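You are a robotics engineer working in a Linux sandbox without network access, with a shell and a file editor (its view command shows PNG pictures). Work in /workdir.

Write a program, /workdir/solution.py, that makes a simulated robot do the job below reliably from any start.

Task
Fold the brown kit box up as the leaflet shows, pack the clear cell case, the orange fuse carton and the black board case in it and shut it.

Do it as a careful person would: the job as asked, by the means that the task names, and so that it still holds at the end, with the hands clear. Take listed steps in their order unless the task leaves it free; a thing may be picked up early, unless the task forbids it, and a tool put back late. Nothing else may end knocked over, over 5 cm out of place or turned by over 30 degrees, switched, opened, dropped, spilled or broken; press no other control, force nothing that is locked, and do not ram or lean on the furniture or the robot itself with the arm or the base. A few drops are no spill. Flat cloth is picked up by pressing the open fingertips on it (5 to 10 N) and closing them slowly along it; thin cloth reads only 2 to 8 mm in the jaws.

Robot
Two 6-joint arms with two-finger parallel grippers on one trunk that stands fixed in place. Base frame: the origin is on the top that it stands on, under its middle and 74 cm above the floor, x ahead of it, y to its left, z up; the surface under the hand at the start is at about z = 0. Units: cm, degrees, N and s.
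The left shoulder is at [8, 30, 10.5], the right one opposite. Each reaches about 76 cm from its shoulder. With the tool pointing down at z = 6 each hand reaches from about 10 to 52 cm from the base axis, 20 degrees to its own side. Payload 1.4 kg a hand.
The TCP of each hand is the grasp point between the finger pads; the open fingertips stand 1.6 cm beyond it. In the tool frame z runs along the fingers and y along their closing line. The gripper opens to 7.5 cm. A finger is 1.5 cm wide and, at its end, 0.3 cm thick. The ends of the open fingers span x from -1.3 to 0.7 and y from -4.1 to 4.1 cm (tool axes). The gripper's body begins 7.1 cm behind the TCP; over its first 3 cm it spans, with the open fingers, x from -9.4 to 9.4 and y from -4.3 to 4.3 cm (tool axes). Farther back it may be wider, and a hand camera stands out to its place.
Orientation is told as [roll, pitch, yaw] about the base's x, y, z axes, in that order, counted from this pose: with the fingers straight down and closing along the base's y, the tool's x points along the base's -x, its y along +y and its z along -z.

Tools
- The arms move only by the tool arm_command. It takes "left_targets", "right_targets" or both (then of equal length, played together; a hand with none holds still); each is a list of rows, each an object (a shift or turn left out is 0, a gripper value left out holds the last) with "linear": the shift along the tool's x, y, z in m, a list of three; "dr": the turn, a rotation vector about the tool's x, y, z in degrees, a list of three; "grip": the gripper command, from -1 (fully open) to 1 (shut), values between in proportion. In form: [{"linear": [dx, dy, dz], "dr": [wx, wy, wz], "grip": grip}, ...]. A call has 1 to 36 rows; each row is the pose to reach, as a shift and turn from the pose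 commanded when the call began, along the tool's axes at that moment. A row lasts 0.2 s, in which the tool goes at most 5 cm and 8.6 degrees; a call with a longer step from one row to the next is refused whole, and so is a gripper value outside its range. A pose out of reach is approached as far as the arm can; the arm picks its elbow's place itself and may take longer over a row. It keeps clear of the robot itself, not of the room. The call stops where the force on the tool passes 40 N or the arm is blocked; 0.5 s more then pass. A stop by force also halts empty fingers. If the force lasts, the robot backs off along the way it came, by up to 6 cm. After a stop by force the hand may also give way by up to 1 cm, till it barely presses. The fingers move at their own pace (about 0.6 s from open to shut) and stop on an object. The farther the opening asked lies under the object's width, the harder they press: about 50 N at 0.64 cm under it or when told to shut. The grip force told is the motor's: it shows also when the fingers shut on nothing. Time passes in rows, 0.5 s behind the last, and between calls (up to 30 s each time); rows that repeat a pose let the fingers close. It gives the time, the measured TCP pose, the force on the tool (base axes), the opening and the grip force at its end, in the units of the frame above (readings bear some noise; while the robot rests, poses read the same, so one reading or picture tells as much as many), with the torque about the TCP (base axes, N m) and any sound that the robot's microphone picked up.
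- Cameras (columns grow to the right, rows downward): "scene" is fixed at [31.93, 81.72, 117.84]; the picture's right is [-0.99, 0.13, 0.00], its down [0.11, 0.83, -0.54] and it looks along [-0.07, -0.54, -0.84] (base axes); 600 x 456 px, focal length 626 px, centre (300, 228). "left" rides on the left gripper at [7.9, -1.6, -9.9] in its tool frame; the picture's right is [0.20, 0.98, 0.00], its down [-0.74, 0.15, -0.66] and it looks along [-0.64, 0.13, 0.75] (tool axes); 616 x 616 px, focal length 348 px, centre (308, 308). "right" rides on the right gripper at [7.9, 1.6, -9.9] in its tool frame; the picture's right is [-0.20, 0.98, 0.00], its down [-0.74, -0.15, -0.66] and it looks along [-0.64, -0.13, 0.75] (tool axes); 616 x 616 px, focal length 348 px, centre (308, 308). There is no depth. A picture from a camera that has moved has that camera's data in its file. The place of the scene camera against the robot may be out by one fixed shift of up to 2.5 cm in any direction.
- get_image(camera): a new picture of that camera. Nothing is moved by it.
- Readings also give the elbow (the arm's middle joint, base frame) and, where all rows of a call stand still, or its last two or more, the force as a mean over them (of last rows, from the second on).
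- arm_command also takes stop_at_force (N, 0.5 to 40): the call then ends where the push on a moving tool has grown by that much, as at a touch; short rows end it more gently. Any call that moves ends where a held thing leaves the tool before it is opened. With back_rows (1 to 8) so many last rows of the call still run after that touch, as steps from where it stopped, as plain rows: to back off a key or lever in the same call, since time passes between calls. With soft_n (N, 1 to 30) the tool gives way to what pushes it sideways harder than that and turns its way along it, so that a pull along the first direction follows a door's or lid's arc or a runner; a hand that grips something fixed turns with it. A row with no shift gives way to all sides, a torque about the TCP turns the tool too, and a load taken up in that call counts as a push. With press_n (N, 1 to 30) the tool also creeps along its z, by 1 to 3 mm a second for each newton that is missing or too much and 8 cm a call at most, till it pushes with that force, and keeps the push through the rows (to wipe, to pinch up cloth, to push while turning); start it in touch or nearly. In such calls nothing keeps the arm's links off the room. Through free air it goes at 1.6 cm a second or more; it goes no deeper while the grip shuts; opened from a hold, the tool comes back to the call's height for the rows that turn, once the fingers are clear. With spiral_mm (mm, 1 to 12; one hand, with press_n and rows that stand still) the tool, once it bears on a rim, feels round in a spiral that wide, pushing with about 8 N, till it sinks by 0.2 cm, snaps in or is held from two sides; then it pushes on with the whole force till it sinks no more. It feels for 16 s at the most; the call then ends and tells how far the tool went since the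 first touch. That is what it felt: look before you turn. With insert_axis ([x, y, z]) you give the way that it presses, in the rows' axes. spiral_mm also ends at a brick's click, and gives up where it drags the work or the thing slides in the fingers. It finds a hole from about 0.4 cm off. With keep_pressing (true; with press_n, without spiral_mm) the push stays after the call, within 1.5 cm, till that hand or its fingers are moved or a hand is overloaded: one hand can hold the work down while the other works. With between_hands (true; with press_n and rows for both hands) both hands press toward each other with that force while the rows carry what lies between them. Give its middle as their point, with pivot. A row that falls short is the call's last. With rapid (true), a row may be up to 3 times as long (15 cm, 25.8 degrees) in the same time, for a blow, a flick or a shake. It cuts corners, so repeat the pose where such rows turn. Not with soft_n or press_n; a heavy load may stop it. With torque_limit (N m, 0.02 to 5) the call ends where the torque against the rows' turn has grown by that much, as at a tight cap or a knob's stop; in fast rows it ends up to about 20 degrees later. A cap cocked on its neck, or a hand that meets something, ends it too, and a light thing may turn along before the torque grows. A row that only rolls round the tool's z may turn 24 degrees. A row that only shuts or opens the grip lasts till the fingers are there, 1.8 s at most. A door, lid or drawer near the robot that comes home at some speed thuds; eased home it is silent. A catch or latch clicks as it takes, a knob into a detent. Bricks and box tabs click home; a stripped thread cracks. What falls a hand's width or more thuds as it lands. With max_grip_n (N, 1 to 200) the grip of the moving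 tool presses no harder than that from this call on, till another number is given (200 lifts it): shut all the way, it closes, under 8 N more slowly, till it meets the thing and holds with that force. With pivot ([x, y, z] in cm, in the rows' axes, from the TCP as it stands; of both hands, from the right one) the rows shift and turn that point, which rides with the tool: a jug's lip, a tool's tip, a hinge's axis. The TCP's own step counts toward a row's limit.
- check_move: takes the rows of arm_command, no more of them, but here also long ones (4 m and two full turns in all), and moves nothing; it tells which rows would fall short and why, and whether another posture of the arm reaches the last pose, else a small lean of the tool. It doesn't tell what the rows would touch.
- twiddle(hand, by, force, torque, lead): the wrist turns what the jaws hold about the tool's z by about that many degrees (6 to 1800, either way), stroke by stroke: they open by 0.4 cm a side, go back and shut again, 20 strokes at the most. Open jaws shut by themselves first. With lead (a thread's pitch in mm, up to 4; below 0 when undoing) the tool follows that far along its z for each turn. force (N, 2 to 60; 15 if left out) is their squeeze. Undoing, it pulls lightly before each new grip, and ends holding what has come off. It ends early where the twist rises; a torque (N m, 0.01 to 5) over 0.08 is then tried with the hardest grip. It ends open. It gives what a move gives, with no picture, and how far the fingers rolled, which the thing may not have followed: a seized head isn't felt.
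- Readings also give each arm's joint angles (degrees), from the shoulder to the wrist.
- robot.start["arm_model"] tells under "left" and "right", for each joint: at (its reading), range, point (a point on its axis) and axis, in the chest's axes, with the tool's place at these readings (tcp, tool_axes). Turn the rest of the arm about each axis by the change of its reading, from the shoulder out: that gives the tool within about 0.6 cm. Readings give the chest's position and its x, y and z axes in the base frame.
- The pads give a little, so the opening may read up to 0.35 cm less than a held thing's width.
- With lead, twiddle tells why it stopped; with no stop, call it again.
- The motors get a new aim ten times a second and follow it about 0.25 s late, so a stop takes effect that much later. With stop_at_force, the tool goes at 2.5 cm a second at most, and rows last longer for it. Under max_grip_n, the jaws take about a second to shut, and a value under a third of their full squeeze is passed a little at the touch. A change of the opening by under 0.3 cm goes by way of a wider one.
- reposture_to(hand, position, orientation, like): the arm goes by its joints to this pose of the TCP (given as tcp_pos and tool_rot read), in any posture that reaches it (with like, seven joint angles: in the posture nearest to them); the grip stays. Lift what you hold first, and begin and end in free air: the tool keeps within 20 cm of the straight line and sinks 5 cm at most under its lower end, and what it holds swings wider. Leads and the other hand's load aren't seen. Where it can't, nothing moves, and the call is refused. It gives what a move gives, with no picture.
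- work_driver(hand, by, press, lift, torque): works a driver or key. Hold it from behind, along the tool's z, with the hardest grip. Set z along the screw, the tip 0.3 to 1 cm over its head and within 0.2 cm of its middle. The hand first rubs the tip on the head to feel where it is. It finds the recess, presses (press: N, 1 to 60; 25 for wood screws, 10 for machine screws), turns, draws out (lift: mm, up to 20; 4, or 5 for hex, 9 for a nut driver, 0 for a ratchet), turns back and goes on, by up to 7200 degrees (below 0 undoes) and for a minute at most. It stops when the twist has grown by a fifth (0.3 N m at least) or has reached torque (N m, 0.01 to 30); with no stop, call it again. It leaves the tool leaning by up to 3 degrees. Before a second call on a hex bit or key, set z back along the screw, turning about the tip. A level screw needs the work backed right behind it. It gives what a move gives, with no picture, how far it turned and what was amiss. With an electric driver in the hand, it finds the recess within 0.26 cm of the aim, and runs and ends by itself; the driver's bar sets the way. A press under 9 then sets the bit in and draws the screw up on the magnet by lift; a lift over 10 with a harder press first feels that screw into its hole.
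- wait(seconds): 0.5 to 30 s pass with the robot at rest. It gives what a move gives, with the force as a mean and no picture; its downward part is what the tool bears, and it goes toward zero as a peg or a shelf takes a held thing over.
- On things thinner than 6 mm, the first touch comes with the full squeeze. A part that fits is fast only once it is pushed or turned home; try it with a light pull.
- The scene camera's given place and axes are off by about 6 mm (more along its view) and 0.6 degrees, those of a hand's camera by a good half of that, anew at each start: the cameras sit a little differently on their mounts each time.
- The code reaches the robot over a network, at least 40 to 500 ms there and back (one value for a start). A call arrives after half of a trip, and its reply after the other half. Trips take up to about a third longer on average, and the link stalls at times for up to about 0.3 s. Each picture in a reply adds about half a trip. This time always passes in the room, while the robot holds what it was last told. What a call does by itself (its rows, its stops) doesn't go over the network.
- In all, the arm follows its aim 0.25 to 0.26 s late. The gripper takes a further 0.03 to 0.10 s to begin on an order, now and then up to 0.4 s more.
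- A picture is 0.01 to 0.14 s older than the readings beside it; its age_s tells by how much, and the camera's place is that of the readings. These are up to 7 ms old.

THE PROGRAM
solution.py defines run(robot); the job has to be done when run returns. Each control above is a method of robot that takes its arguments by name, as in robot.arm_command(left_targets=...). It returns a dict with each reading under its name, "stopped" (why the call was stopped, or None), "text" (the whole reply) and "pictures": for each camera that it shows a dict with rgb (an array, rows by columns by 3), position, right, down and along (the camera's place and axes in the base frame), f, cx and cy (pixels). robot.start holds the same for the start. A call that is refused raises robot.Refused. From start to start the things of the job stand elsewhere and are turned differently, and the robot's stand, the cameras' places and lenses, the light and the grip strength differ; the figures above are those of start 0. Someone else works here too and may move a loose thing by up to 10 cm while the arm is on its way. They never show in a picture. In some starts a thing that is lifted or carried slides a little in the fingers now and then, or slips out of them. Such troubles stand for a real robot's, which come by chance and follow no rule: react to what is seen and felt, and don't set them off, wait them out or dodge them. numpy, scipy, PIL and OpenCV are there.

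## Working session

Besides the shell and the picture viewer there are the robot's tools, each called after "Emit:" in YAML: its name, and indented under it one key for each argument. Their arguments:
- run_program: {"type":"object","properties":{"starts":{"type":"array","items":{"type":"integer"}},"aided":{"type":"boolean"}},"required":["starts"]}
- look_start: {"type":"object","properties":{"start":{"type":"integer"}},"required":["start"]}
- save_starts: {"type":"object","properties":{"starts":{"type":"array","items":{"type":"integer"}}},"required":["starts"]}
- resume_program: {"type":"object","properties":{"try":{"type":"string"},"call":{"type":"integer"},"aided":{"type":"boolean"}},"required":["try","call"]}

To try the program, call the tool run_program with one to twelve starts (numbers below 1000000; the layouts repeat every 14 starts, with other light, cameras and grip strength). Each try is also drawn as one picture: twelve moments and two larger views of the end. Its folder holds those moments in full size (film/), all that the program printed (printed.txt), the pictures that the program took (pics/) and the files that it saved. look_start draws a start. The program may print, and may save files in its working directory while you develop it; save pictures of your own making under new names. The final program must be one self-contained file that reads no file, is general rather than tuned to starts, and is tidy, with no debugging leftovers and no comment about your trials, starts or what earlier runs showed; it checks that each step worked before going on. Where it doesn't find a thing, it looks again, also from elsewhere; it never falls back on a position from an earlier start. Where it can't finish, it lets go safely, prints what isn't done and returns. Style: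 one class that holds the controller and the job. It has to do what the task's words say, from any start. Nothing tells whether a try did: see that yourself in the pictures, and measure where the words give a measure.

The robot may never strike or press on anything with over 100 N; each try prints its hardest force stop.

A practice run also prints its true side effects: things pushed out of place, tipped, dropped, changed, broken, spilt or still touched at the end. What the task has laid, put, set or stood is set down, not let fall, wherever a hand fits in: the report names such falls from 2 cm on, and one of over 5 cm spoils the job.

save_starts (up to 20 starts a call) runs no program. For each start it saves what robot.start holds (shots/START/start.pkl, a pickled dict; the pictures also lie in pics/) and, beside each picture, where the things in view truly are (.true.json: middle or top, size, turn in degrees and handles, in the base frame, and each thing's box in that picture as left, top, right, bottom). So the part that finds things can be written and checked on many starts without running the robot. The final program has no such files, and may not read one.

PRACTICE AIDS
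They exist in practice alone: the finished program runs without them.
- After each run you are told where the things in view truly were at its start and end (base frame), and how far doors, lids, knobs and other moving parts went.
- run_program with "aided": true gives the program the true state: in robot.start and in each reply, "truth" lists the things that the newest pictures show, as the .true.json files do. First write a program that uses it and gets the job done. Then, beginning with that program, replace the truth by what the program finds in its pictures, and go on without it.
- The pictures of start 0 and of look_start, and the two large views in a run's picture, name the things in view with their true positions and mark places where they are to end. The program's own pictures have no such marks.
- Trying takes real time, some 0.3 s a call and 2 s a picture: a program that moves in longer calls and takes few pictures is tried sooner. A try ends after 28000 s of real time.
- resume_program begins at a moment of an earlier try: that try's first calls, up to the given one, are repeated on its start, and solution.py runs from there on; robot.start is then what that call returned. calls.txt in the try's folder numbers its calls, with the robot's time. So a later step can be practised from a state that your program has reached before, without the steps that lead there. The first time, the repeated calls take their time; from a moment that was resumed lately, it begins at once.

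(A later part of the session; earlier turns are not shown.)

```bash
cd /workdir; cat src/00_head.py src/05_box.py
```

```text
"""Folds the kit box, packs the three things and shuts the lid.

Lengths are in cm, angles in degrees, forces in N. The box frame has its origin in the middle of the
box's floor, X toward the lid and Y to the left of that.
"""
from collections import namedtuple

import cv2
import numpy as np
from scipy import ndimage
from scipy.optimize import least_squares
from scipy.spatial.transform import Rotation

X, Y, Z = np.eye(3)
HANDS = ('left', 'right')
SIDE = {'left': 1, 'right': -1}
OTHER = {'left': 'right', 'right': 'left'}

# ---------------------------------------------------------------- the arms
JOINTS = [0, 1, 3, 4, 5, 6]
LIMITS = np.array([[-148, -88, 2, -88, 2, -118], [173, 118, 175, 88, 178, 118]], float)
STIFFNESS = np.array([80, 80, 80, 10, 10, 10.])          # N m per radian
FRICTION = np.array([.25, .65, .4, .55, .5, .45])         # degrees that a moving joint trails its aim
SWING = np.array([1, 1, 1, .6, .6, .4])                   # how much a degree of each joint moves the hand
DOWN = np.diag([-1., 1, -1])
TIP = np.array([0, 0, 1.6])
OPEN = 7.5
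PARKED = np.array([0, -42, 95, 78, 90, 0.])

# Balls round the links: link number, place in the link's axes, radius.
BALLS = np.array([
    [0, 0, 0, -2, 4.5], [1, 0, 0, 0, 4.5], [1, 0, 0, 7, 3.5], [1, 0, 0, 13, 3.5], [1, 0, 0, 20, 3.8],
    [2, 0, 0, 0, 5], [2, 5, 0, 5, 4.4], [2, 11, 0, 6, 3.3], [2, 17, 0, 6, 3.3], [3, 0, 0, 0, 3.8],
    [3, 5.5, 0, -7.4, 4.6], [4, 0, 0, 0, 3.6], [5, -4.4, 0, -13, 3.6],
    [5, -1.8, 2.2, -8.4, 2.7], [5, -1.8, -2.2, -8.4, 2.7], [5, -6.8, 2.2, -8.4, 2.7], [5, -6.8, -2.2, -8.4, 2.7],
    [5, 3.8, -.9, -11.5, 1.3], [5, 8.4, -1.6, -10.4, 2.3],
    [5, -1.6, 1, -4.5, 2.3], [5, -1.6, -1, -4.5, 2.3], [5, -6, 1, -5, 2.1], [5, -6, -1, -5, 2.1],
    [5, -1.2, .3, -1.4, 1.7], [5, -1.2, -.3, -1.4, 1.7], [5, 0, .1, .8, .8], [5, 0, -.1, .8, .8]])
WRIST, CAMERA, FINGERS = 9, 17, 19                        # first ball of each group

# One point of a hand's way: fingertips' middle, tool axes, opening, force to exert, and which finger exerts it.
Way = namedtuple('Way', 'tip axes width force finger', defaults=(0., np.zeros(3), 0))


def vec(*values):
    return np.array(values, float)


def unit(v):
    return v / np.linalg.norm(v, axis=-1, keepdims=True)


def cos(degrees):
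    return np.cos(np.radians(degrees))


def sin(degrees):
    return np.sin(np.radians(degrees))


def wrap(degrees):
    return (degrees + 180) % 360 - 180


def heading(degrees):
    return vec(cos(degrees), sin(degrees), 0)


def apply(R, v):
    return (R @ np.asarray(v, float)[..., None])[..., 0]


def inverse(R):
    return np.swapaxes(R, -1, -2)


def about(axis, degrees):
    """Turn about a unit axis; degrees may be an array."""
    K = np.cross(np.eye(3), axis)
    a = np.radians(np.asarray(degrees, float))[..., None, None]
    return np.eye(3) + np.sin(a) * K + (1 - np.cos(a)) * (K @ K)


def spin(rotation_vector):
    angle = np.linalg.norm(rotation_vector)
    return about(np.asarray(rotation_vector) / angle, angle) if angle > 1e-12 else np.eye(3)


def spin_of(R):
    return Rotation.from_matrix(R).as_rotvec(degrees=True)


def tool_axes(along, closing):
    """Axes of a tool whose fingers point along one line and close as nearly as may be along another."""
    z = unit(along)
    y = unit(closing - z * (closing @ z))
    return np.array([np.cross(y, z), y, z]).T


def links(hand, q):
    """Origins and axes of the six links for joint angles q; the last is the TCP with the tool's axes."""
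    side, q = SIDE[hand], np.asarray(q, float)
    R = [about(Z, -side * q[..., 0])]
    for axis, angle in ((Y, q[..., 1]), (Y, q[..., 2] - 90), (Y, q[..., 3] - 90), (X, side * (q[..., 4] - 90))):
        R.append(R[-1] @ about(axis, angle))
    R.append(R[-1] @ about(Z, side * q[..., 5]) @ DOWN)
    p = [vec(6, 30 * side, 6.4) + 0 * R[0][..., 0]]
    for k, step in ((0, (2, 0, 4.1)), (1, (0, 0, 26.4)), (2, (24.5, 0, 6)), (3, (0, 0, -7.4)), (5, (4.4, 0, 16.6))):
        p.append(p[-1] + R[k] @ vec(*step))
    return np.stack(p, -2), np.stack(R, -3)


def joint_angles(hand, tcp, axes):
    """Joint angles for a pose of the TCP, and the cm by which it lies inside the arm's reach."""
    side = SIDE[hand]
    wrist = tcp - axes @ vec(4.4, 0, 16.6) - vec(6, 30 * side, 10.5)
    azimuth = np.degrees(np.arctan2(wrist[..., 1], wrist[..., 0]))
    M = about(Z, -azimuth) @ axes @ DOWN
    pitch = np.degrees(np.arctan2(M[..., 0, 2], M[..., 2, 2]))
    sway = -np.degrees(np.arcsin(np.clip(M[..., 1, 2], -1, 1)))
    roll = np.degrees(np.arctan2(M[..., 1, 0], M[..., 1, 1]))
    out = np.hypot(wrist[..., 0], wrist[..., 1]) - 2 + 7.4 * sin(pitch)
    up = wrist[..., 2] + 7.4 * cos(pitch)
    upper, fore = 26.4, np.hypot(24.5, 6)
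    bend = np.arccos(np.clip((out ** 2 + up ** 2 - upper ** 2 - fore ** 2) / (2 * upper * fore), -1, 1))
    shoulder = np.degrees(np.arctan2(out, up) - np.arctan2(fore * np.sin(bend), upper + fore * np.cos(bend)))
    elbow = np.degrees(bend + np.arctan2(6, 24.5))
    nod = wrap(pitch + 180 - shoulder - elbow)
    q = np.stack([-side * azimuth, shoulder, elbow, nod, 90 + side * sway, side * roll], -1)
    return q, upper + fore - np.hypot(out, up)


def joint_torques(hand, p, R, point, force):
    """Torques (N m) of a force at a point of the tool about the six joints."""
    side = SIDE[hand]
    axes = np.stack([-side * R[..., 0, :, 2], R[..., 1, :, 1], R[..., 2, :, 1], R[..., 3, :, 1],
                     side * R[..., 4, :, 0], side * R[..., 4, :, 2]], -2)
    arms = point[..., None, :] - p[..., [0, 1, 2, 3, 4, 4], :]
    return np.sum(axes * np.cross(arms, np.asarray(force, float)[..., None, :]), -1) / 100


def weight_torques(hand, q):
    p, R = links(hand, q)
    total = 0
    for link, kg in enumerate((1.2, 1., .45, .4), 1):
        middle = (p[..., link, :] + p[..., min(link + 1, 4), :]) / 2
        total = total + joint_torques(hand, p, R, middle, -9.81 * kg * Z) * (np.arange(6) <= link)
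    return total + joint_torques(hand, p, R, p[..., 5, :] + R[..., 5, :, :] @ vec(-4.4, 0, -9.5), -9.81 * .7 * Z)


def balls(hand, q, width):
    """Middles of the balls that stand for an arm."""
    p, R = links(hand, q)
    link = BALLS[:, 0].astype(int)
    local = np.broadcast_to(BALLS[:, 1:4], np.shape(q)[:-1] + (len(BALLS), 3)).copy()
    local[..., CAMERA:FINGERS, 1] *= SIDE[hand]
    local[..., FINGERS:, 1] += np.sign(BALLS[FINGERS:, 2]) * np.asarray(width, float)[..., None] / 2
    return p[..., link, :] + apply(R[..., link, :, :], local)


def gaps(a, radii_a, b, radii_b):
    """Least gap between two sets of balls."""
    squares = (a ** 2).sum(-1)[..., None] + (b ** 2).sum(-1)[..., None, :] - 2 * a @ inverse(b)
    return (np.sqrt(np.maximum(squares, 0)) - radii_a[:, None] - radii_b).min((-1, -2))


def block(middle, yaw, size, slope=0.):
    """Planes of an upright block standing on the table; its -Y face may lean back by slope."""
    R = about(Z, yaw)
    normals = np.array([R @ X, -R @ X, R @ Y, R @ (-Y * cos(slope) + Z * sin(slope)), Z])
    foot = vec(middle[0], middle[1], 0)
    points = foot + np.array([R @ X * size[0], -R @ X * size[0], R @ Y * size[1], -R @ Y * size[1], 2 * Z * size[2]]) / 2
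    return normals, np.sum(normals * points, 1)


# ---------------------------------------------------------------- the box
CARD = .3
Panel = namedtuple('Panel', 'parent hinge outward outline')


def both_halves(half):
    return half + [(x, -y) for x, y in half[::-1]]


def cut_panels():
    """The blank as it lies flat: each panel with its parent, a point of its crease, the way it runs on, its outline."""
    panels = {'floor': (None, (0, 0), X, both_halves([(6.4, 9.15), (-6.4, 9.15)])),
              'front': ('floor', (-6.4, 0), -X, both_halves([(-6.4, 9.15), (-10.33, 9.15)])),
              'rim': ('front', (-10.33, 0), -X, both_halves([(-10.33, 8.87), (-11.02, 8.86)])),
              'inner': ('rim', (-11.02, 0), -X, both_halves([(-11.02, 8.86), (-14.57, 8.59), (-14.58, 6.9), (-14.87, 6.7),
                                                             (-14.87, 3.5), (-14.58, 3.3)])),
              'back': ('floor', (6.4, 0), X, both_halves([(10.3, 8.95), (6.4, 8.95)])),
              'lid': ('back', (10.3, 0), X, both_halves([(22.13, 8.7), (10.3, 8.7)])),
              'flap': ('lid', (22.13, 0), X, both_halves([(25.15, 7.04), (22.13, 8.17)]))}
    for name, s in SIDE.items():
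        def flip(points):
            return [(x, y * s) for x, y in points[::s]]
        side = name + ' side'
        panels[side] = ('floor', (0, 9.15 * s), Y * s, flip([(6.05, 9.15), (6.05, 13.03), (-6.05, 13.03), (-6.05, 9.15)]))
        panels[name + ' front ear'] = (side, (-6.05, 11 * s), -X, flip(
            [(-6.05, 9.45), (-6.05, 12.83), (-8.96, 12.83), (-11, 11.82), (-11, 9.45)]))
        panels[name + ' back ear'] = (side, (6.05, 11 * s), X, flip(
            [(10.8, 9.45), (10.8, 11.81), (8.76, 12.82), (6.05, 12.82), (6.05, 9.45)]))
        panels[name + ' wing'] = ('lid', (17.3, 8.7 * s), Y * s, flip(
            [(21.44, 8.7), (20.27, 11.76), (14.37, 11.76), (12.78, 10.96), (11.44, 9.92), (10.84, 8.7)]))
    return {name: Panel(parent, vec(*hinge, CARD / 2), outward, np.array([(x, y, CARD / 2) for x, y in outline]))
            for name, (parent, hinge, outward, outline) in panels.items()}


PANELS = cut_panels()


def frame_of(pose):
    """Axes and origin of something that lies on the table at (x, y, yaw)."""
    return about(Z, pose[2]), vec(pose[0], pose[1], 0)


def panel_frames(pose, folds):
    """For each panel, the turn and shift that take it from the flat blank to its place."""
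    frames = {'floor': frame_of(pose)}
    for name, panel in PANELS.items():
        if panel.parent:
            R, t = frames[panel.parent]
            fold = about(np.cross(panel.outward, Z), folds.get(name, 0.))
            frames[name] = R @ fold, t + R @ (panel.hinge - fold @ panel.hinge)
    return frames


def spread(outline, step):
    """Points along a flat outline and over its inside."""
    points = [a + (b - a) * k for a, b in zip(outline, np.roll(outline, -1, 0))
              for k in np.arange(0, 1, 1 / np.ceil(np.linalg.norm(b - a) / step))]
    low, high = outline.min(0), outline.max(0)
    contour = outline[:, :2].astype(np.float32)
    points += [vec(x, y, low[2]) for x in np.arange(low[0] + step, high[0], step)
               for y in np.arange(low[1] + step, high[1], step) if cv2.pointPolygonTest(contour, (x, y), True) > step / 3]
    return np.array(points)


PANEL_POINTS = {name: spread(panel.outline, 1.8) for name, panel in PANELS.items()}


def box_points(pose, folds, without=()):
    return np.vstack([PANEL_POINTS[name] @ R.T + t for name, (R, t) in panel_frames(pose, folds).items()
                      if name not in without])


def placed(ways, pose):
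    """Ways given in the box frame, in the robot's frame."""
    R, t = frame_of(pose)
    return [w._replace(tip=R @ w.tip + t, axes=R @ w.axes, force=R @ w.force) for w in ways]


def stacked(ways):
    """The fields of a list of ways as arrays."""
    return Way(*(np.array(field, float) for field in zip(*ways)))


def between(start, ways, step, turn=6., newtons=3.):
    """The ways with as many points between them as keep each row within a step, a turn and a change of force."""
    rows = []
    for end in ways:
        rotation = spin_of(inverse(start.axes) @ end.axes)
        count = max(np.linalg.norm(end.tip - start.tip) / step, np.linalg.norm(rotation) / turn,
                    np.linalg.norm(end.force - start.force) / newtons, abs(end.width - start.width) / 1.5)
        count = max(1, int(np.ceil(count - 1e-6)))
        for k in np.arange(1, count + 1) / count:
            rows.append(Way(start.tip + (end.tip - start.tip) * k, start.axes @ spin(rotation * k),
                            start.width + (end.width - start.width) * k,
                            start.force + (end.force - start.force) * k, end.finger))
        start = end
    return rows


def pad(point, push, finger, tilt=4., width=OPEN, force=np.zeros(3), lean=0.):
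    """The pose that has the end of one finger's inner face at a point, facing the way of the push."""
    across = push * cos(tilt) + Z * sin(tilt)
    axes = about(across, lean) @ tool_axes(push * sin(tilt) - Z * cos(tilt), -finger * across)
    return Way(point + across * width / 2, axes, width, force, finger)


def leaning(azimuth, lean, roll):
    """Axes of a tool whose wrist stands off toward an azimuth, rolled about its fingers."""
    return about(Z, azimuth) @ about(Y, lean) @ about(Z, roll) @ DOWN


def arc(hinge, push, angle, radius):
    """A point of a panel that has been raised by an angle from lying flat against the push."""
    return hinge + (Z * sin(angle) - push * cos(angle)) * radius


def normal(push, angle):
    """The way in which such a panel moves on."""
    return push * sin(angle) + Z * cos(angle)


def prise_ways(hinge, push, length, squeeze, finger):
    """Raises a flat panel a little, by the friction of a finger that is pushed hard against its edge."""
    def at(angle, radius, height, force=0 * Z):
        return pad(arc(hinge, push, angle, radius) + Z * height, push, finger, 7, 4.5, force)

    lift = [at(a, length, -.12, -squeeze * arc(0, push, a, 1) + (1.2 + min(4.5, .3 * a)) * normal(push, a))
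            for a in (5, 10, 15, 22, 28)]
    return {'down': [at(0, length + 1.2, 6), at(0, length + .8, .5), at(0, length + .6, -.15, -6 * Z)],
            'bite': [at(0, length, -.15, squeeze * push - 6 * Z)],
            'lift': [at(0, length, -.15, squeeze * push)] + lift,
            'let go': [at(28, length, -.1), at(28, length + 1.2, -.1), at(0, length + 1, .2)]}


def crease_ways(hinge, push, length, angle, finger, rest):
    """Sweeps a panel that stands a little off the table over to an angle, and follows it back to its rest."""
    def at(a, force=0 * Z, clear=0.):
        point = arc(hinge, push, a, length - 1) - .15 * normal(push, a)
        if a < 88:
            point = arc(hinge, push, a, length) - Z - .15 * push
        return pad(vec(point[0], point[1], max(point[2], .25)) - clear * push, push, finger, 10, 4.5, force)

    sweep = [at(a, 8 * push + 2 * Z if a < 40 else 4.5 * normal(push, a) + 1.5 * push)
             for a in (*np.arange(20, angle - 5, 15), angle)]
    back = [at(a, clear=.4) for a in (*np.arange(angle - 20, rest, -20), rest - 15)]
    return {'sweep': [at(0, clear=1)] + sweep, 'back': back + [back[-1]._replace(tip=back[-1].tip + 5 * Z)]}


def ear_ways(side, end, angle, facing, follow):
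    """Leads an ear round its upright crease with the shut fingertips."""
    def at(a, clear=0., newtons=0., height=2.):
        along, outside = end * X * cos(a) - side * Y * sin(a), side * Y * cos(a) + end * X * sin(a)
        turned = facing + follow * (a - 75)
        behind = side * Y * cos(turned) + end * X * sin(turned)
        point = vec(6.05 * end, 9.45 * side, height) + 3.3 * along + (.6 + clear) * outside
        return Way(point, tool_axes(-Z, np.cross(Z, behind)), 0., -newtons * outside)

    back = [at(a, .2) for a in (angle - 25, angle - 50, 65)]
    return {'down': [at(0, 1.2, height=7), at(0, 1.2)],
            'sweep': [at(a, newtons=4.5) for a in (*np.arange(15, angle - 5, 20), angle)],
            'back': back + [at(65, .2, height=7)]}


def front_ways(y, finger):
    """Raises the front wall, rolls its end over the ears and pinches the two walls together."""
    def at(x, z, width, push=0., tilt=4.):
        return pad(vec(x, y, z), X, finger, tilt, width, push * X)

    return {'raise': [at(-15.6, .25, 4.5, 0, 10), at(-13.6, .25, 4.5, 6, 10), at(-12, 1.2, 4.5, 6, 10),
                      at(-9.5, 3.2, 4.5, 4), at(-7.5, 4.3, 4.5, 3), at(-6.1, 4.8, 4.5, 3)],
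            'behind': [at(-11.5, 4.8, OPEN), at(-11.5, 9.5, OPEN), at(-15.5, 9.5, 3.6), at(-15.5, 5.2, 3.6)],
            'roll': [at(-11, 5.2, 3.6, 2, 0), at(-7.6, 5.2, 3.6, 3, 0), at(-7.6, 3.5, 3.6, 0, 0), at(-7.6, 1.3, 3.2, 0, 0)],
            'pinch': [at(-6.05, 1.3, 0, 0, 0)],
            'off': [at(-7.5, 1.3, 3, 0, 0), at(-7.5, 7, 3, 0, 0)]}


def lid_ways(y, finger, reach):
    """Gets a finger under the end of the lid and stands it up."""
    hinge = vec(6.4, y, .15)
    sweep = [pad(arc(hinge, -X, a, r), -X, finger, 40, OPEN, 1.5 * normal(-X, a))
             for a, r in ((8, reach - 2), *((a, reach - 3) for a in (20, 35, 50, 65, 80, 98)))]
    back = [pad(arc(hinge, -X, a, r), -X, finger, 40) for a, r in ((80, reach - 3), (62, reach - 2), (55, reach + 2))]
    return {'raise': [pad(hinge + (reach + 1.5) * X + h * Z, -X, finger, 40) for h in (5, .2)] + sweep, 'back': back}


def shut_ways(y, finger):
    """Swings the lid over and presses it down."""
    def at(angle, radius, tilt, newtons):
        tip = arc(vec(6.4, y, 4.1), -X, angle, radius) - .3 * normal(-X, angle)
        return pad(tip, -X, finger, tilt, 0., newtons * normal(-X, angle))

    behind = pad(arc(vec(6.4, y, .15), -X, 38, 12), -X, finger, 60, 0.)
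    return {'swing': [behind, at(55, 8.5, 55, 1), at(80, 8, 50, 2), at(110, 8, 45, 2), at(135, 8, 35, 2), at(160, 8, 30, 3)],
            'press': [at(180, 8, 25, 12)]}


def holds(points, newtons, pull=0 * Z):
    """Ways in which the shut fingertips can press on some points of the card."""
    return [Way(vec(*point, CARD), leaning(azimuth, lean, roll), 0., pull - newtons * Z)
            for point in points for lean in (15, 30, 45) for azimuth in range(0, 360, 30) for roll in range(0, 360, 45)]


class Trouble(Exception):
    """A step cannot be done."""


# ---------------------------------------------------------------- the things to pack
Item = namedtuple('Item', 'size slot')                    # length, width, height; its Y in the box
ITEMS = {'clear cell case': Item(vec(7.4, 4.4, 2.3), 5.),
         'orange fuse carton': Item(vec(7.2, 3.2, 2.8), 0.),
         'black board case': Item(vec(7.7, 4.5, 2.2), -5.)}


def item_points(name, pose):
    """Points on the top of a thing that lies at (x, y, yaw)."""
    R, t = frame_of(pose)
    return np.array([(x, y, 1) for x in (-.5, -.17, .17, .5) for y in (-.5, 0, .5)]) * ITEMS[name].size @ R.T + t


def glide(corners, pivot, step=1.5, turn=5.):
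    """Poses (x, y, yaw) along straight legs, turning about a point that lies on the thing's X axis."""
    corners = np.array([(*(vec(x, y, 0) + pivot * heading(yaw))[:2], yaw) for x, y, yaw in corners])
    poses = np.vstack([corners[:1]] + [
        np.linspace(a, b, 2 + int(max(np.linalg.norm((b - a)[:2]) / step, abs(b - a)[2] / turn)))[1:]
        for a, b in zip(corners, corners[1:])])
    return poses - pivot * np.c_[cos(poses[:, 2]), sin(poses[:, 2]), 0 * poses[:, 2]]


def riding(way, poses):
    """A way that is fixed to a thing, at each of the thing's poses."""
    R, count = about(Z, poses[:, 2]), len(poses)
    return Way(R @ way.tip + poses * vec(1, 1, 0), R @ way.axes, np.full(count, way.width),
               np.tile(way.force, (count, 1)), np.zeros(count))
```

```bash
cd /workdir; cat src/10_motion.py src/20_plans.py
```

```text
class BoxPacker:
    """Moves the two arms, looks through the cameras and does the job."""

    def __init__(self, robot):
        self.robot = robot
        self.readings = robot.start
        self.errors = {hand: np.zeros(24) for hand in HANDS}
        self.sent = {hand: self.read_angles(hand) for hand in HANDS}
        self.wanted = dict(self.sent)
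        self.trailing = {hand: np.zeros(6) for hand in HANDS}
        self.aim = {hand: self.here(hand) for hand in HANDS}
        self.random = np.random.default_rng(0)
        self.blocks = []
        self.pose = None
        self.folds = {}
        self.items = {}

    # ------------------------------------------------------------ where the hands are
    def read_angles(self, hand):
        """The joint angles, taken from the finer readings of the TCP."""
        axes = Rotation.from_euler('xyz', self.readings[hand + '_tool_rot'], degrees=True).as_matrix() @ DOWN
        return joint_angles(hand, vec(*self.readings[hand + '_tcp_pos']), axes)[0]

    def tool(self, hand, q, errors=None):
        """True place of the TCP and true tool axes at joint readings q."""
        e = self.errors[hand] if errors is None else errors
        p, R = links(hand, q + e[:6] + e[6:12] * weight_torques(hand, q))
        stand, foot = spin(e[12:15]), vec(6, 30 * SIDE[hand], 6.4)
        return (p[..., 5, :] - foot) @ stand.T + foot + e[15:18], stand @ R[..., 5, :, :] @ spin(e[18:21])

    def angles(self, hand, tip, axes):
        """Joint readings at which the fingertips truly have this pose, and how far that is within reach."""
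        e = self.errors[hand]
        stand, foot = spin(e[12:15]), vec(6, 30 * SIDE[hand], 6.4)
        q, reach = joint_angles(hand, (tip - axes @ TIP - foot - e[15:18]) @ stand + foot,
                                stand.T @ axes @ spin(-e[18:21]))
        return q - e[:6] - e[6:12] * weight_torques(hand, q - e[:6]), reach

    def way_at(self, hand, q, width):
        tcp, axes = self.tool(hand, q)
        return Way(tcp + axes @ TIP, axes, width)

    def here(self, hand):
        return self.way_at(hand, self.read_angles(hand), min(self.readings[hand + '_gripper_width'], OPEN))

    def strain(self, hand, q, rows):
        """Degrees by which the soft joints must be led past q to exert the rows' forces."""
        p, R = links(hand, q)
        contact = TIP + (rows.finger * rows.width / 2)[..., None] * Y
        point = p[..., 5, :] + apply(R[..., 5, :, :], contact)
        return np.degrees(joint_torques(hand, p, R, point, rows.force) / STIFFNESS)

    # ------------------------------------------------------------ room to move
    def room(self, hand, q, width, points=None):
        """Least gap of an arm to the table, the trunk, its own base, the fixed things and some points."""
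        middle, radius = balls(hand, q, width), BALLS[:, 4]
        body, own = self.body_room(hand, middle), slice(WRIST, -4)
        gap = np.minimum(body, (middle[..., own, 2] - radius[own]).min(-1) + .7)
        for normals, offsets in self.blocks:
            gap = np.minimum(gap, ((middle[..., 4:, :] @ normals.T - offsets).max(-1) - radius[4:]).min(-1))
        if points is not None and len(points):
            gap = np.minimum(gap, gaps(middle[..., WRIST:, :], radius[WRIST:], points, np.zeros(len(points))))
        return gap

    @staticmethod
    def body_room(hand, middle):
        radius, height = BALLS[:, 4], middle[..., 2]
        trunk = np.hypot(middle[..., 0] + .3 * np.maximum(height - 5, 0), middle[..., 1]) - radius - np.interp(height, (8, 14), (5.5, 4.5))
        base = gaps(middle[..., WRIST + 1:, :], radius[WRIST + 1:], middle[..., :5, :], radius[:5])
        return np.minimum(trunk.min(-1), base - .3)

    def rate(self, hand, rows, points=None):
        """How much room (cm) the rows leave, and the arm's balls at them, both as it stands and as it is led."""
        q, reach = self.angles(hand, rows.tip, rows.axes)
        led = q + self.strain(hand, q, rows)
        true = q + self.errors[hand][:6]
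        margin = np.minimum(np.minimum(led, q) - LIMITS[0], LIMITS[1] - np.maximum(led, q)).min(-1) / 3
        stiff = (np.minimum(q[..., 2], led[..., 2]) - 25) / 3
        led_balls = balls(hand, led, rows.width)
        room = np.min([margin, stiff, reach * 5, self.room(hand, true, rows.width, points),
                       self.body_room(hand, led_balls)], 0)
        return room, np.stack([balls(hand, true, rows.width), led_balls])

    def other_arm(self, hand):
        other = OTHER[hand]
        width = self.aim[other].width
        return np.vstack([balls(other, self.wanted[other], width), balls(other, self.sent[other], width)])

    # ------------------------------------------------------------ moving
    def send(self, paths, **options):
        """Plays lists of (joint angles, opening) for one or both hands; tells whether all rows ran."""
        poses = {}
        for hand, (q, width) in paths.items():
            q, width = np.vstack([self.sent[hand], q]), np.r_[width[0], width]
            p, R = links(hand, q)
            steps = np.linalg.norm(np.diff(p[:, 5], axis=0), axis=1) / 4.2
            turns = np.linalg.norm(spin_of(inverse(R[:-1, 5]) @ R[1:, 5]), axis=1) / 7.5
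            counts = np.ceil(np.maximum(np.maximum(steps, turns), .1)).astype(int)
            at = np.concatenate([k + np.arange(1, n + 1) / n for k, n in enumerate(counts)])
            poses[hand] = np.array([np.interp(at, np.arange(len(q)), column) for column in (*q.T, width)]).T
        length = max(map(len, poses.values()))
        for first in range(0, length, 36):
            targets, last = {}, {}
            for hand, rows in poses.items():
                rows = rows[np.minimum(np.arange(first, min(first + 36, length)), len(rows) - 1)]
                p0, R0 = (x[5] for x in links(hand, self.sent[hand]))
                p, R = (x[:, 5] for x in links(hand, rows[:, :6]))
                grips = np.clip(1 - 2 * rows[:, 6] / OPEN, -1, 1)
                targets[hand + '_targets'] = [{'linear': list(map(float, shift)), 'dr': list(map(float, turn)), 'grip': float(grip)}
                                              for shift, turn, grip in zip((p - p0) @ R0 / 100, spin_of(R0.T @ R), grips)]
                last[hand] = rows[-1, :6]
            self.readings = self.robot.arm_command(**targets, **options)
            if self.readings['stopped'] or 'out of reach' in self.readings['text']:
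                for hand in poses:
                    self.sent[hand] = self.wanted[hand] = self.read_angles(hand)
                    self.aim[hand] = self.here(hand)
                return False
            self.sent.update(last)
        return True

    def lead(self, hand, q):
        """The joint aims that bring the joints to q against their friction."""
        aims = []
        for row in q:
            self.trailing[hand] = np.clip(self.trailing[hand] + (row - self.wanted[hand]) / .15, -1, 1)
            self.wanted[hand] = row
            aims.append(row + self.trailing[hand] * FRICTION)
        return np.array(aims)

    def move(self, ways, step=2., **options):
        """Takes the fingertips of one or both hands along ways in the robot's frame."""
        paths = {}
        for hand, list_ in ways.items():
            rows = between(self.aim[hand], list_, step)
            self.aim[hand], rows = rows[-1], stacked(rows)
            q = self.angles(hand, rows.tip, rows.axes)[0]
            paths[hand] = self.lead(hand, q) + self.strain(hand, q, rows), rows.width
        return self.send(paths, **options)

    def work(self, ways, step=2., **options):
        """The same for ways in the box frame."""
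        return self.move({hand: placed(list_, self.pose) for hand, list_ in ways.items()}, step, **options)

    def rise(self, hand, height, width=None):
        """Eases off and takes the fingertips straight up."""
        now = self.aim[hand]._replace(force=0 * Z)
        up = now._replace(tip=vec(now.tip[0], now.tip[1], max(height, now.tip[2])))
        return self.move({hand: [now, up] + ([] if width is None else [up._replace(width=width)])})

    def pause(self, seconds):
        self.readings = self.robot.wait(seconds=seconds)

    def obstacles(self, but=None):
        """Points on the standing parts of the box and on the things to pack."""
        points = [item_points(name, pose) for name, pose in self.items.items() if name != but]
        if self.pose is not None and but != 'box':
            points.append(box_points(self.pose, self.folds))
        points = np.vstack([np.zeros((0, 3))] + points)
        return points[points[:, 2] > .8]

    def route(self, hand, goal, width):
        """Joint angles that lead to the goal through free air, or None."""
        other, points, start = self.other_arm(hand), self.obstacles(), self.wanted[hand]

        def free_room(q):
            true = q + self.errors[hand][:6]
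            middle = balls(hand, true, width)
            return np.min([self.room(hand, true, width, points), middle[:, -2:, 2].min(1) - 2,
                           gaps(middle, BALLS[:, 4], other, np.tile(BALLS[:, 4], 2)) - 1], 0)

        def line(a, b):
            return np.linspace(a, b, int(np.abs((b - a) * SWING).max() / 2.5) + 2)[1:]

        def free_part(q):
            near = np.min([ends[k] - .3 + np.abs((q - end) * SWING).max(1) / 15 for k, end in enumerate((start, goal))], 0)
            return np.argmin(np.r_[free_room(q) > np.minimum(1.5, near), False])

        def grow(tree, toward):
            nearest = min(tree, key=lambda branch: np.abs((branch[-1] - toward) * SWING).sum())
            q = line(nearest[-1], toward)
            count = free_part(q)
            count = count if count == len(q) else count - 2
            if count > 0:
                tree.append(nearest + [q[count - 1]])
            return count == len(q)

        if (goal < LIMITS[0]).any() or (goal > LIMITS[1]).any():
            return None
        ends, trees = free_room(np.array([start, goal])), ([[start]], [[goal]])
        met = grow(trees[0], goal)
        for attempt in range(1500):
            if met:
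                break
            first, second = trees[attempt % 2], trees[1 - attempt % 2]
            toward = first[self.random.integers(len(first))][-1] + self.random.normal(size=6) * 12 / SWING - vec(0, 8, 0, 0, 0, 0)
            grow(first, np.clip(toward, LIMITS[0] + vec(5, 35, 25, 5, 20, 3), LIMITS[1] - vec(5, 5, 15, 3, 20, 3)))
            met = grow(second, first[-1][-1])
        if not met:
            return None
        corners, path = trees[0][-1] + trees[1][-1][::-1], [start]
        while len(corners) > 1:
            reach = next((k for k in range(len(corners) - 1, 1, -1)
                          if free_part(line(corners[0], corners[k])) == len(line(corners[0], corners[k]))), 1)
            path.extend(line(corners[0], corners[reach]))
            corners = corners[reach:]
        return np.array(path[1:])

    def travel(self, hand, way):
        """Takes a hand to a pose in the robot's frame by any free route."""
        goal = self.angles(hand, way.tip, way.axes)[0]
        q = self.route(hand, goal, max(way.width, self.aim[hand].width))
        if q is None:
            raise Trouble(f'the {hand} arm has no free way')
        self.aim[hand] = way._replace(force=0 * Z)
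        if not self.send({hand: (self.lead(hand, q[::-2][::-1]), np.full(len(q[::2]), way.width))}):
            raise Trouble(f'the {hand} arm was stopped on its way')

    def settle(self, hand):
        """Gives the arm its place anew in so many words, for all other moves only count from the last."""
        q = self.wanted[hand] + np.where(self.wanted[hand] > LIMITS.mean(0), -2, 2)
        p, R = links(hand, q)
        angles = Rotation.from_matrix(R[5] @ DOWN).as_euler('xyz', degrees=True)
        self.readings = self.robot.reposture_to(hand=hand, position=p[5].tolist(), orientation=angles.tolist(),
                                                like=np.insert(q, 2, 0).tolist())
        self.sent[hand] = self.wanted[hand] = q
        self.aim[hand] = self.way_at(hand, q, self.aim[hand].width)

    def park(self, hand):
        """Folds an arm up over its base, out of the way."""
        self.travel(hand, self.way_at(hand, PARKED, self.aim[hand].width))

    # ------------------------------------------------------------ choosing hands and postures
    def best_plan(self, pose, options, folds, enough=2.):
        """Of (stages, ways to hold the box) options, the one with most room: room, hand, stages, hold."""
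        points = box_points(pose, folds)
        points = points[points[:, 2] > 1.5]
        rated = []
        for stages, hold in options:
            ways = [way for stage in stages.values() for way in stage]
            rows = stacked(placed(ways, pose))
            for hand in HANDS:
                room, arm = self.rate(hand, rows)
                rated.append((room.min(), hand, stages, hold, arm))
        best, known = (-9., None, None, None), {}
        for room, hand, stages, hold, arm in sorted(rated, key=lambda r: -r[0]):
            room = min(room, enough)
            if room <= best[0] + .05 or room < -1:
                break
            if hold is None:
                return room, hand, stages, None
            if (id(hold), hand) not in known:
                R, t = frame_of(pose)
                rows = hold._replace(tip=hold.tip @ R.T + t, axes=R @ hold.axes, force=hold.force @ R.T)
                held, holder = self.rate(OTHER[hand], rows)
                usable = np.flatnonzero(held > -1)
                if len(points) and len(usable):
                    held[usable] = np.minimum(held[usable], 1 + gaps(holder[0, usable, WRIST:-2], BALLS[WRIST:-2, 4],
                                                                     points, np.zeros(len(points))))
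                known[id(hold), hand] = held, holder
            held, holder = known[id(hold), hand]
            usable = np.flatnonzero(held > max(best[0], -1))
            if len(usable):
                radii = np.tile(BALLS[:, 4], arm.shape[1])
                apart = np.min([gaps(holder[k, usable], BALLS[:, 4], arm[k].reshape(-1, 3), radii) for k in (0, 1)], 0)
                scores = np.minimum(np.minimum(held[usable], apart - .5), room) - 1.5 * (1 + hold.axes[usable, 2, 2])
                if scores.max() > best[0]:
                    best = scores.max(), hand, stages, Way(*(field[usable[scores.argmax()]] for field in hold))
        return best

    @staticmethod
    def options(step):
        """The ways in which a step may be done, each with the ways of holding the box meanwhile."""
        side = SIDE.get(step.split()[0])
        found = []
        if step.endswith(('side', 'wing')):
            wing = step.endswith('wing')
            length, squeeze, angle = (3.06, 18, 155) if wing else (3.88, 15, 133)
            for x in (16, 18.5) if wing else (-3, 0, 3):
                hinge, push = vec(x, PANELS[step].hinge[1], .15), -side * Y
                hold = stacked(holds([(x + d, -5.5 * side) for d in (-2, 2)] + [(x, -3 * side), (x, -7 * side)], 27, -5 * push))
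                found += [({**prise_ways(hinge, push, length, squeeze, f), **crease_ways(hinge, push, length, angle, f, 80)}, hold)
                          for f in (1, -1)]
        elif step.endswith('ear'):
            end = -1 if 'front' in step else 1
            hold = stacked(holds([(-end * 3, -side * 4), (-end * 3, side * 3), (-end * 8.5, side * 3), (-end * 8.5, -side * 2), (end * 2, -side * 5)], 22))
            found = [(ear_ways(side, end, 140, facing, follow), hold)
                     for facing, follow in ((75, 0), (105, 0), (55, .4), (90, .4), (125, .4))]
        elif step == 'front':
            for f in (1, -1):
                hold = stacked(holds([(3, -2), (3, 2)], 24, -4 * X))
                found.append(({**prise_ways(vec(-10.7, 1.2 * f, .15), X, 3.88, 13, f), **front_ways(1.2 * f, f)}, hold))
        elif step == 'back':
            hold = stacked(holds([(-1.5, -3), (-1.5, 3), (2, 0)], 27, 6 * X))
            found = [({**prise_ways(vec(22.13, y, .15), -X, 3.02, 19, f), **lid_ways(y, f, 18.7)}, hold)
                     for f in (1, -1) for y in (-3, 0, 3)]
        elif step == 'flap':
            hold = stacked(holds([(13, -4), (13, 0), (13, 4)], 20))
            found = [(crease_ways(vec(22.13, y, .15), -X, 3.02, 135, f, 80), hold) for f in (1, -1) for y in (-4, 0, 4)]
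        elif step == 'shut':
            hold = stacked([Way(vec(-5.9, y, 4.25), leaning(180 + swing, lean, roll), 0., -10 * Z)
                            for y in (-4, 0, 4) for swing in (-30, -15, 0, 15, 30) for lean in (35, 45) for roll in (-90, 90)])
            found = [(shut_ways(y, f), hold) for f in (1, -1) for y in (-4, 0, 4)]
        return found
```

```bash
cd /workdir; cat src/40_shift.py dev/tail.py exp/e2.py dev/dry.py dev/load.py dev/build.sh
```

```text
    # ------------------------------------------------------------ moving the box and the things about
    def table_room(self, shape, poses, points):
        """Least gap, at each pose, between a thing's points and the trunk, the arms' bases, fixed things and points."""
        world = shape @ inverse(about(Z, poses[:, 2])) + (poses * vec(1, 1, 0))[:, None]
        gap = np.hypot(world[..., 0], world[..., 1]) - 5.5
        bases = np.hypot(world[..., 0] - 6, np.abs(world[..., 1]) - 30) - 5.5
        gap = np.where(shape[:, 2] > .8, np.minimum(gap, bases), gap)
        for normals, offsets in self.blocks:
            gap = np.minimum(gap, (world @ normals.T - offsets).max(-1))
        gap = gap.min(1)
        if len(points):
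            gap = np.minimum(gap, gaps(world, np.zeros(len(shape)), points, np.zeros(len(points))) - .7)
        return gap

    def box_route(self, goal):
        """Poses that take the box to a goal with as much room as can be had on a short way."""
        shape, start = box_points((0, 0, 0), self.folds)[::2], self.pose
        things = self.obstacles('box') * vec(1, 1, 0)
        ends = self.table_room(shape, np.array([start, goal]), things)
        turn, best = wrap(goal[2] - start[2]), (-np.inf, None)
        for attempt in range(300):
            end = vec(goal[0], goal[1], start[2] + turn - (360 * np.sign(turn) if abs(turn) > 130 and attempt % 2 else 0))
            stops = [start + (end - start) * self.random.random() + self.random.normal(size=3) * vec(6, 6, 15)
                     for _ in range(0 if attempt < 2 else 1 + attempt % 3 // 2)]
            poses = glide([start, *sorted(stops, key=lambda p: abs(p[2] - start[2])), end], 5)
            gone = np.arange(len(poses))
            needed = np.minimum(2.5, np.minimum(ends[0] + .2 * gone, ends[1] + .2 * gone[::-1]))
            score = 25 * min((self.table_room(shape, poses[::2], things) - needed[::2]).min(), 0) - len(poses)
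            if score > best[0]:
                best = score, poses
            if attempt == 1 and best[0] == -len(best[1]):
                break
        return best[1]

    def box_grips(self):
        """Ways to take hold of the box: a standing side between the jaws, or else two fingertips on flat card."""
        standing = [SIDE[hand] for hand in HANDS if self.folds.get(hand + ' side', 0) > 55]
        if standing:
            return [Way(vec(0, 9.3 * side, 1.7), about(Y, lean) @ tool_axes(-Z, closing * Y), 3.5)
                    for side in standing for closing in (1, -1) for lean in (0, 20, -20, 35, -35)]
        places = [(vec(x, y, CARD), X) for x, y in ((0, 11), (0, -11), (17, 10.2), (17, -10.2))]
        places += [(vec(x, 0, CARD), Y) for x in (-12.7, -8.3, 8.3, 23.5)]
        return [Way(place, about(line, lean) @ tool_axes(-Z, closing * line), OPEN, -12 * Z)
                for place, line in places for closing in (1, -1) for lean in (0, 20, -20)]

    def shift_box(self, goal):
        """Slides the box over the table to a pose, taking hold as often as it needs."""
        for _ in range(12):
            if np.linalg.norm((self.pose - goal)[:2]) < 1.2 and abs(wrap(self.pose[2] - goal[2])) < 3.5:
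                return
            poses, best = self.box_route(goal), (0, None, None, None)
            for hand in HANDS:
                for grip in self.box_grips():
                    room = self.rate(hand, riding(grip, poses))[0]
                    room[0] = min(room[0], self.rate(hand, riding(grip._replace(tip=grip.tip + 5 * Z), poses[:1]))[0][0])
                    count = np.argmin(np.r_[room, 0] > .7)
                    score = count + min(room[:count].min(), 3) / 2 - 10 * (1 + grip.axes[2, 2]) if count > 1 else 0
                    if score > best[0]:
                        best = score, hand, grip, poses[:count]
            if best[1] is None:
                raise Trouble('no hand can move the box')
            self.slide(*best[1:])
        raise Trouble('the box does not get to its place')

    def slide(self, hand, grip, poses):
        pinch = not grip.force.any()
        above = grip._replace(tip=grip.tip + 5 * Z, force=0 * Z)
        self.clear_away(OTHER[hand])
        self.travel(hand, placed([above], self.pose)[0])
        if not self.box_is_there(hand):
            return
        held = grip._replace(width=0.) if pinch else grip
        self.work({hand: [grip._replace(force=0 * Z), held, held]}, 1.5, max_grip_n=30)
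        poses = poses - poses[0] + self.pose
        for first in range(0, len(poses) - 1, 5):
            ways = [placed([held], pose)[0] for pose in poses[first:first + 6]]
            pull = 0 if pinch else 4
            ways = [way._replace(force=way.force + pull * (way.tip - last.tip) / max(np.linalg.norm(way.tip - last.tip), .5))
                    for last, way in zip(ways, ways[1:])]
            moved = self.move({hand: ways + [ways[-1]._replace(force=held.force)]}, 1.5)
            self.pose = expected = poses[first:first + 6][-1]
            self.find_box(hand)
            if not moved or np.linalg.norm((self.pose - expected)[:2]) > 2 or abs(wrap(self.pose[2] - expected[2])) > 6:
                break
        now = self.aim[hand]._replace(width=grip.width, force=0 * Z)
        self.move({hand: [now, now, now._replace(tip=now.tip + 5 * Z)]})
        self.find_box(hand)

    def carry_plan(self, name, goal):
        """The hand, the grip and the poses on the way that take a thing to a goal, or None."""
        start, size, best = self.items[name], ITEMS[name].size, (.5, None)
        points = self.obstacles(name)
        tall, shape = points[points[:, 2] > 5], item_points(name, (0, 0, 0)) + 4 * Z
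        for attempt in range(60):
            stop = (start + goal) / 2 + self.random.normal(size=3) * (attempt > 0) * (5 + attempt / 4)
            for turn in wrap(goal[2] - start[2]) + vec(0, 180, -180):
                stop[2] = start[2] + turn / 2
                poses = glide([start, stop, vec(goal[0], goal[1], start[2] + turn)], 0, 3, 8)
                if self.table_room(shape, poses, tall).min() < 1:
                    continue
                for hand in HANDS:
                    for closing in (1, -1):
                        for lean in (0, 15, -15, 28, -28):
                            grip = Way(Z * max(.8, size[2] - 1.6), about(Y, lean) @ tool_axes(-Z, closing * Y), size[1])
                            room = self.rate(hand, riding(grip, poses[[0, -1]]), tall)[0].min()
                            if room > best[0]:
                                room = min(room, self.rate(hand, riding(grip._replace(tip=grip.tip + 5.5 * Z), poses), tall)[0].min())
                            score = min(room, 2) - abs(lean) / 60 - len(poses) / 200
                            if score > best[0]:
                                best = score, (hand, grip, poses)
            if best[0] > 1 - attempt / 40 and best[1]:
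                break
        return best[1]

    def carry(self, name, goal, floor=0., spread_=3.):
        """Picks a thing up and sets it down at a goal; tells whether it was still in the jaws there."""
        plan = self.carry_plan(name, goal)
        if plan is None:
            raise Trouble(f'no hand can carry the {name}')
        hand, grip, poses = plan

        def at(pose, height, width):
            return placed([grip._replace(tip=grip.tip + height * Z, width=width)], pose)[0]

        self.clear_away(OTHER[hand])
        self.travel(hand, at(poses[0], 5.5, OPEN))
        self.move({hand: [at(poses[0], 0, OPEN)]})
        self.move({hand: [at(poses[0], 0, 0)] * 2}, max_grip_n=25)
        self.move({hand: [at(pose, 5.5, 0) for pose in poses] + [at(poses[-1], floor, 0)]}, 2.5)
        self.move({hand: [at(poses[-1], floor, grip.width + spread_), at(poses[-1], 6, grip.width + spread_)]})
        self.items[name] = poses[-1]

    def clear_away(self, hand):
        if np.abs(self.wanted[hand] - PARKED).max() > 5:
            self.park(hand)


import pickle, time, os
DRY=os.getcwd()=='/tmp/dry'
np.set_printoptions(precision=1,suppress=True,linewidth=170)
TN={'left side':'left side','right side':'right side','front wall':'front','wall top':'rim','inner wall':'inner','back wall':'back','lid':'lid','lid flap':'flap','left lid wing':'left wing','right lid wing':'right wing',**{f'{a} {b} ear':f'{a} {b} ear' for a in HANDS for b in ('front','back')}}
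def short(n): return ''.join(w[0] for w in n.split()).upper() if ' ' in n else n
class Spy:
    def __init__(s,r,g): s.r=r; s.g=g; s.start=r.start; s.Refused=r.Refused; s.n=0; s.truth={}; s.note(r.start)
    def note(s,o):
        s.time=o.get('time_s',getattr(s,'time',0))
        for t in o.get('truth') or []: s.truth[t['name']]=t
    def __getattr__(s,k):
        def f(**kw):
            s.n+=1; o=getattr(s.r,k)(**kw); s.note(o)
            if k in('arm_command','wait','reposture_to'):
                extra=[l for l in o['text'].split('\n') if l and not l.startswith(('time_s','left_','right_','chest','left joints allow','right joints allow'))]
                if extra or o['stopped']: s.g.log('    !',o['stopped'],[e[:200] for e in extra])
            return o
        return f
class Dev(BoxPacker):
    def __init__(s,robot):
        s.strict=True; s.logf=open('log.txt','w'); super().__init__(Spy(robot,s))
    def log(s,*a): print(f'#{s.robot.n} t{s.robot.time:.0f}',*a,file=s.logf,flush=True)
    def send(s,paths,**kw):
        ok=super().send(paths,**kw)
        if not ok and s.strict: s.log('FAILED',{h:(p[0][0],p[0][-1]) for h,p in paths.items()},s.tl()); raise Trouble('move failed')
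        return ok
    def cal9(s):
        for h in HANDS:
            x=pickle.load(open(f'/workdir/dev/cal9_{h}.pkl','rb'))['x']; e=s.errors[h]
            e[:6]=x[:6]; e[6:12]=x[12:18]; e[12:15]=x[30:33]; e[15:18]=x[33:36]/5; e[18:21]=x[24:27]; s.aim[h]=s.here(h)
    def tfolds(s): return {TN[n[14:]]:t['now'] for n,t in s.robot.truth.items() if 'now' in t and n[14:] in TN}
    def tpose(s):
        t=s.robot.truth['brown kit box']; return vec(t['centre'][0],t['centre'][1],wrap(t['yaw']+90))
    def cheat(s,pic=True):
        if pic: s.robot.get_image(camera='scene')
        s.pose=s.tpose(); s.folds=s.tfolds()
    def tl(s):
        t=s.robot.truth.get('brown kit box')
        if not t: return ''
        return ' '.join(f'{short(k)}={v:.0f}' for k,v in s.tfolds().items() if abs(v)>.5)+f" box{s.tpose()}"+(f" tilt{t['tilt']} z{t['centre'][2]}" if t['tilt'] or t['centre'][2]>.25 else '')
    def st(s,tag,*hands):
        R,t=frame_of(s.pose); out=[]
        for h in hands:
            w=s.here(h); out.append(f"{h[0]} {R.T@(w.tip-t)} e{R.T@(w.tip-s.aim[h].tip)} F{(R.T@vec(*s.readings[h+'_ft_force'])).round(0)} w{w.width:.1f}")
        s.log(tag,*out,'|',s.tl())
    def shot(s,c,name):
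        P=s.robot.get_image(camera=c)['pictures'][c]; cv2.imwrite(name+'.png',P['rgb'][::-1,::-1,::-1] if c!='scene' else P['rgb'][...,::-1])
    # stand-ins for the eyes
    def cheat_all(s):
        s.cheat(); T=s.robot.truth
        s.items={n:vec(*T[n]['centre'][:2],T[n]['yaw']+90) for n in ITEMS if n in T}
        s.blocks=[block(T[n]['centre'],T[n]['yaw'],T[n]['size'],sl) for n,sl in (('leaflet',22),('parts bin',0)) if n in T]
    def box_is_there(s,hand): return True
    def find_box(s,hand):
        want=s.pose
        if not DRY: s.cheat(False)
        s.log('found',hand,'wanted',want,'is',s.pose)
    def slide(s,hand,grip,poses):
        s.log('slide',hand,grip.tip,grip.axes[:,2],len(poses)); super().slide(hand,grip,poses)
    def begin(s):
        s.cal9(); s.cheat_all()
        for h in HANDS:
            s.rise(h,13); s.park(h); s.settle(h)
    def take(s,step):
        f={k:v for k,v in s.folds.items() if k!=step}
        room,hand,stages,hold=s.best_plan(s.pose,s.options(step),f)
        s.log('PLAN',step,round(room,1),hand,None if hold is None else (hold.tip,hold.axes[:,2]),next(iter(stages.values()))[0].finger)
        o=OTHER[hand]; s.clear_away(hand); s.hold=hold
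        if hold is not None:
            up=hold._replace(tip=hold.tip+5*Z,force=0*Z); s.travel(o,placed([up],s.pose)[0])
            s.work({o:[up._replace(tip=hold.tip+Z),hold._replace(force=0*Z),hold._replace(force=hold.force*Z)]},1.2); s.st('hold',o)
        first=next(iter(stages.values()))[0]
        s.travel(hand,placed([first._replace(tip=vec(*first.tip[:2],max(6,first.tip[2])))],s.pose)[0])
        return hand,o,stages
    def done(s,hand,**folds):
        s.rise(hand,8); s.rise(OTHER[hand],7); s.park(hand)
        if DRY: s.folds.update(folds)
        else: s.cheat()
        s.log('DONE',s.tl())
    def prise(s,h,o,S):
        s.work({h:S['down']},1.5); s.work({h:S['bite'],o:[s.hold]},.5); s.st('bite',h)
        s.work({h:S['lift']},.1); s.st('lift',h); s.pause(4); s.st('held',h)
        s.work({h:S['let go'],o:[s.hold._replace(force=s.hold.force*Z)]},1.5); s.st('let go',h)
    def crease(s,h,S,t):
        s.work({h:S['sweep']},.5); s.st('sweep',h); s.pause(t); s.work({h:S['back']},1); s.st('back',h)
def guarded(f):
    def run(robot):
        try: f(robot)
        except Trouble as e: print('TROUBLE',e); open('log.txt','a').write(f'TROUBLE {e}\n')
    return run

@guarded
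def run(robot):
    g=Dev(robot); g.begin()
    g.carry('clear cell case',vec(22,-48,120)); g.carry('orange fuse carton',vec(30,9,60)); g.carry('orange fuse carton',vec(32,-42,90))
    g.shift_box(vec(24,12,165))
    for step in ('left side','right side'):
        h,o,S=g.take(step); g.prise(h,o,S); g.crease(h,S,10); g.done(h,**{step:80})
        if g.folds[step]<60: return
    for step in ('left front ear','left back ear'):
        h,o,S=g.take(step); g.work({h:S['down']}); g.crease(h,S,7); g.done(h,**{step:80})
    g.shift_box(vec(21,15,90))
    for step in ('right front ear','right back ear'):
        h,o,S=g.take(step); g.work({h:S['down']}); g.crease(h,S,7); g.done(h,**{step:80})
"""dry run of solution.py on a purely kinematic stand-in: python3 dev/dry.py START"""
import sys,os,pickle,json,glob,runpy,numpy as np
from scipy.spatial.transform import Rotation as Rot
D=np.diag([-1.,1,-1])
class Fake:
    class Refused(Exception): pass
    def __init__(s,k):
        s.start=pickle.load(open(f'/workdir/shots/{k}/start.pkl','rb')); s.o={k:v for k,v in s.start.items()}
        T={}
        for f in glob.glob(f'/workdir/shots/{k}/pics/*.true.json'):
            J=json.load(open(f))
            for t in (J if isinstance(J,list) else J['things']): T[t['name']]=t
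        s.start['truth']=s.o['truth']=list(T.values()); s.o['stopped']=None; s.o['text']=''; s.dry=True
    def arm_command(s,**kw):
        for h in ('left','right'):
            rows=kw.get(h+'_targets')
            if not rows: continue
            assert len(rows)<=36
            p=np.array(s.o[h+'_tcp_pos']); R=Rot.from_euler('xyz',s.o[h+'_tool_rot'],degrees=True).as_matrix()@D
            L=np.array([[0,0,0]]+[r['linear'] for r in rows])*100; assert np.linalg.norm(np.diff(L,axis=0),axis=1).max()<5,'step'
            A=Rot.from_rotvec([[0,0,0]]+[r['dr'] for r in rows],degrees=True); assert (A[:-1].inv()*A[1:]).magnitude().max()<np.radians(8.6),'turn'
            s.o[h+'_tcp_pos']=list(p+R@L[-1]); s.o[h+'_tool_rot']=list(Rot.from_matrix(R@A[-1].as_matrix()@D).as_euler('xyz',degrees=True))
            s.o[h+'_gripper_width']=(1-rows[-1]['grip'])*3.75; n=len(rows)
        s.o['time_s']+=.2*n+.5
        return dict(s.o)
    def reposture_to(s,hand,position,orientation,like=None): s.o[hand+'_tcp_pos']=position; s.o[hand+'_tool_rot']=orientation; return dict(s.o)
    def wait(s,seconds): s.o['time_s']+=seconds; return dict(s.o)
    def get_image(s,camera): return dict(s.o)
    def check_move(s,**kw): return dict(s.o)
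os.makedirs('/tmp/dry',exist_ok=True); os.chdir('/tmp/dry')
runpy.run_path('/workdir/solution.py')['run'](Fake(int(sys.argv[1])))
import glob,pickle,json,time,sys
for _f in [None]:
    _src=''.join(open(f).read() for f in sorted(glob.glob('/workdir/src/*.py')))
    exec(compile(_src,'/workdir/build.py','exec')); open('/workdir/build.py','w').write(_src)
np.set_printoptions(precision=2,suppress=True,linewidth=170)
class Fake:
    def __init__(s,k): s.start=pickle.load(open(f'/workdir/shots/{k}/start.pkl','rb'))
def truths(k):
    T={}
    for f in glob.glob(f'/workdir/shots/{k}/pics/*.true.json'):
        J=json.load(open(f))
        for t in (J if isinstance(J,list) else J['things']): T[t['name']]=t
    return T
def blocks_of(T):
    B=[]
    if 'leaflet' in T: t=T['leaflet']; B.append(block(t['centre'],t['yaw'],t['size'],22))
    if 'parts bin' in T: t=T['parts bin']; B.append(block(t['centre'],t['yaw'],t['size']))
    return B
#!/bin/bash
# build.sh [experiment.py]: with an experiment, adds the dev tail
cd /workdir
if [ -n "$1" ]; then cat src/[0-8]*.py dev/tail.py "$1" > solution.py; else cat src/*.py > solution.py; fi
python3 -c "import ast;ast.parse(open('solution.py').read())"
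```

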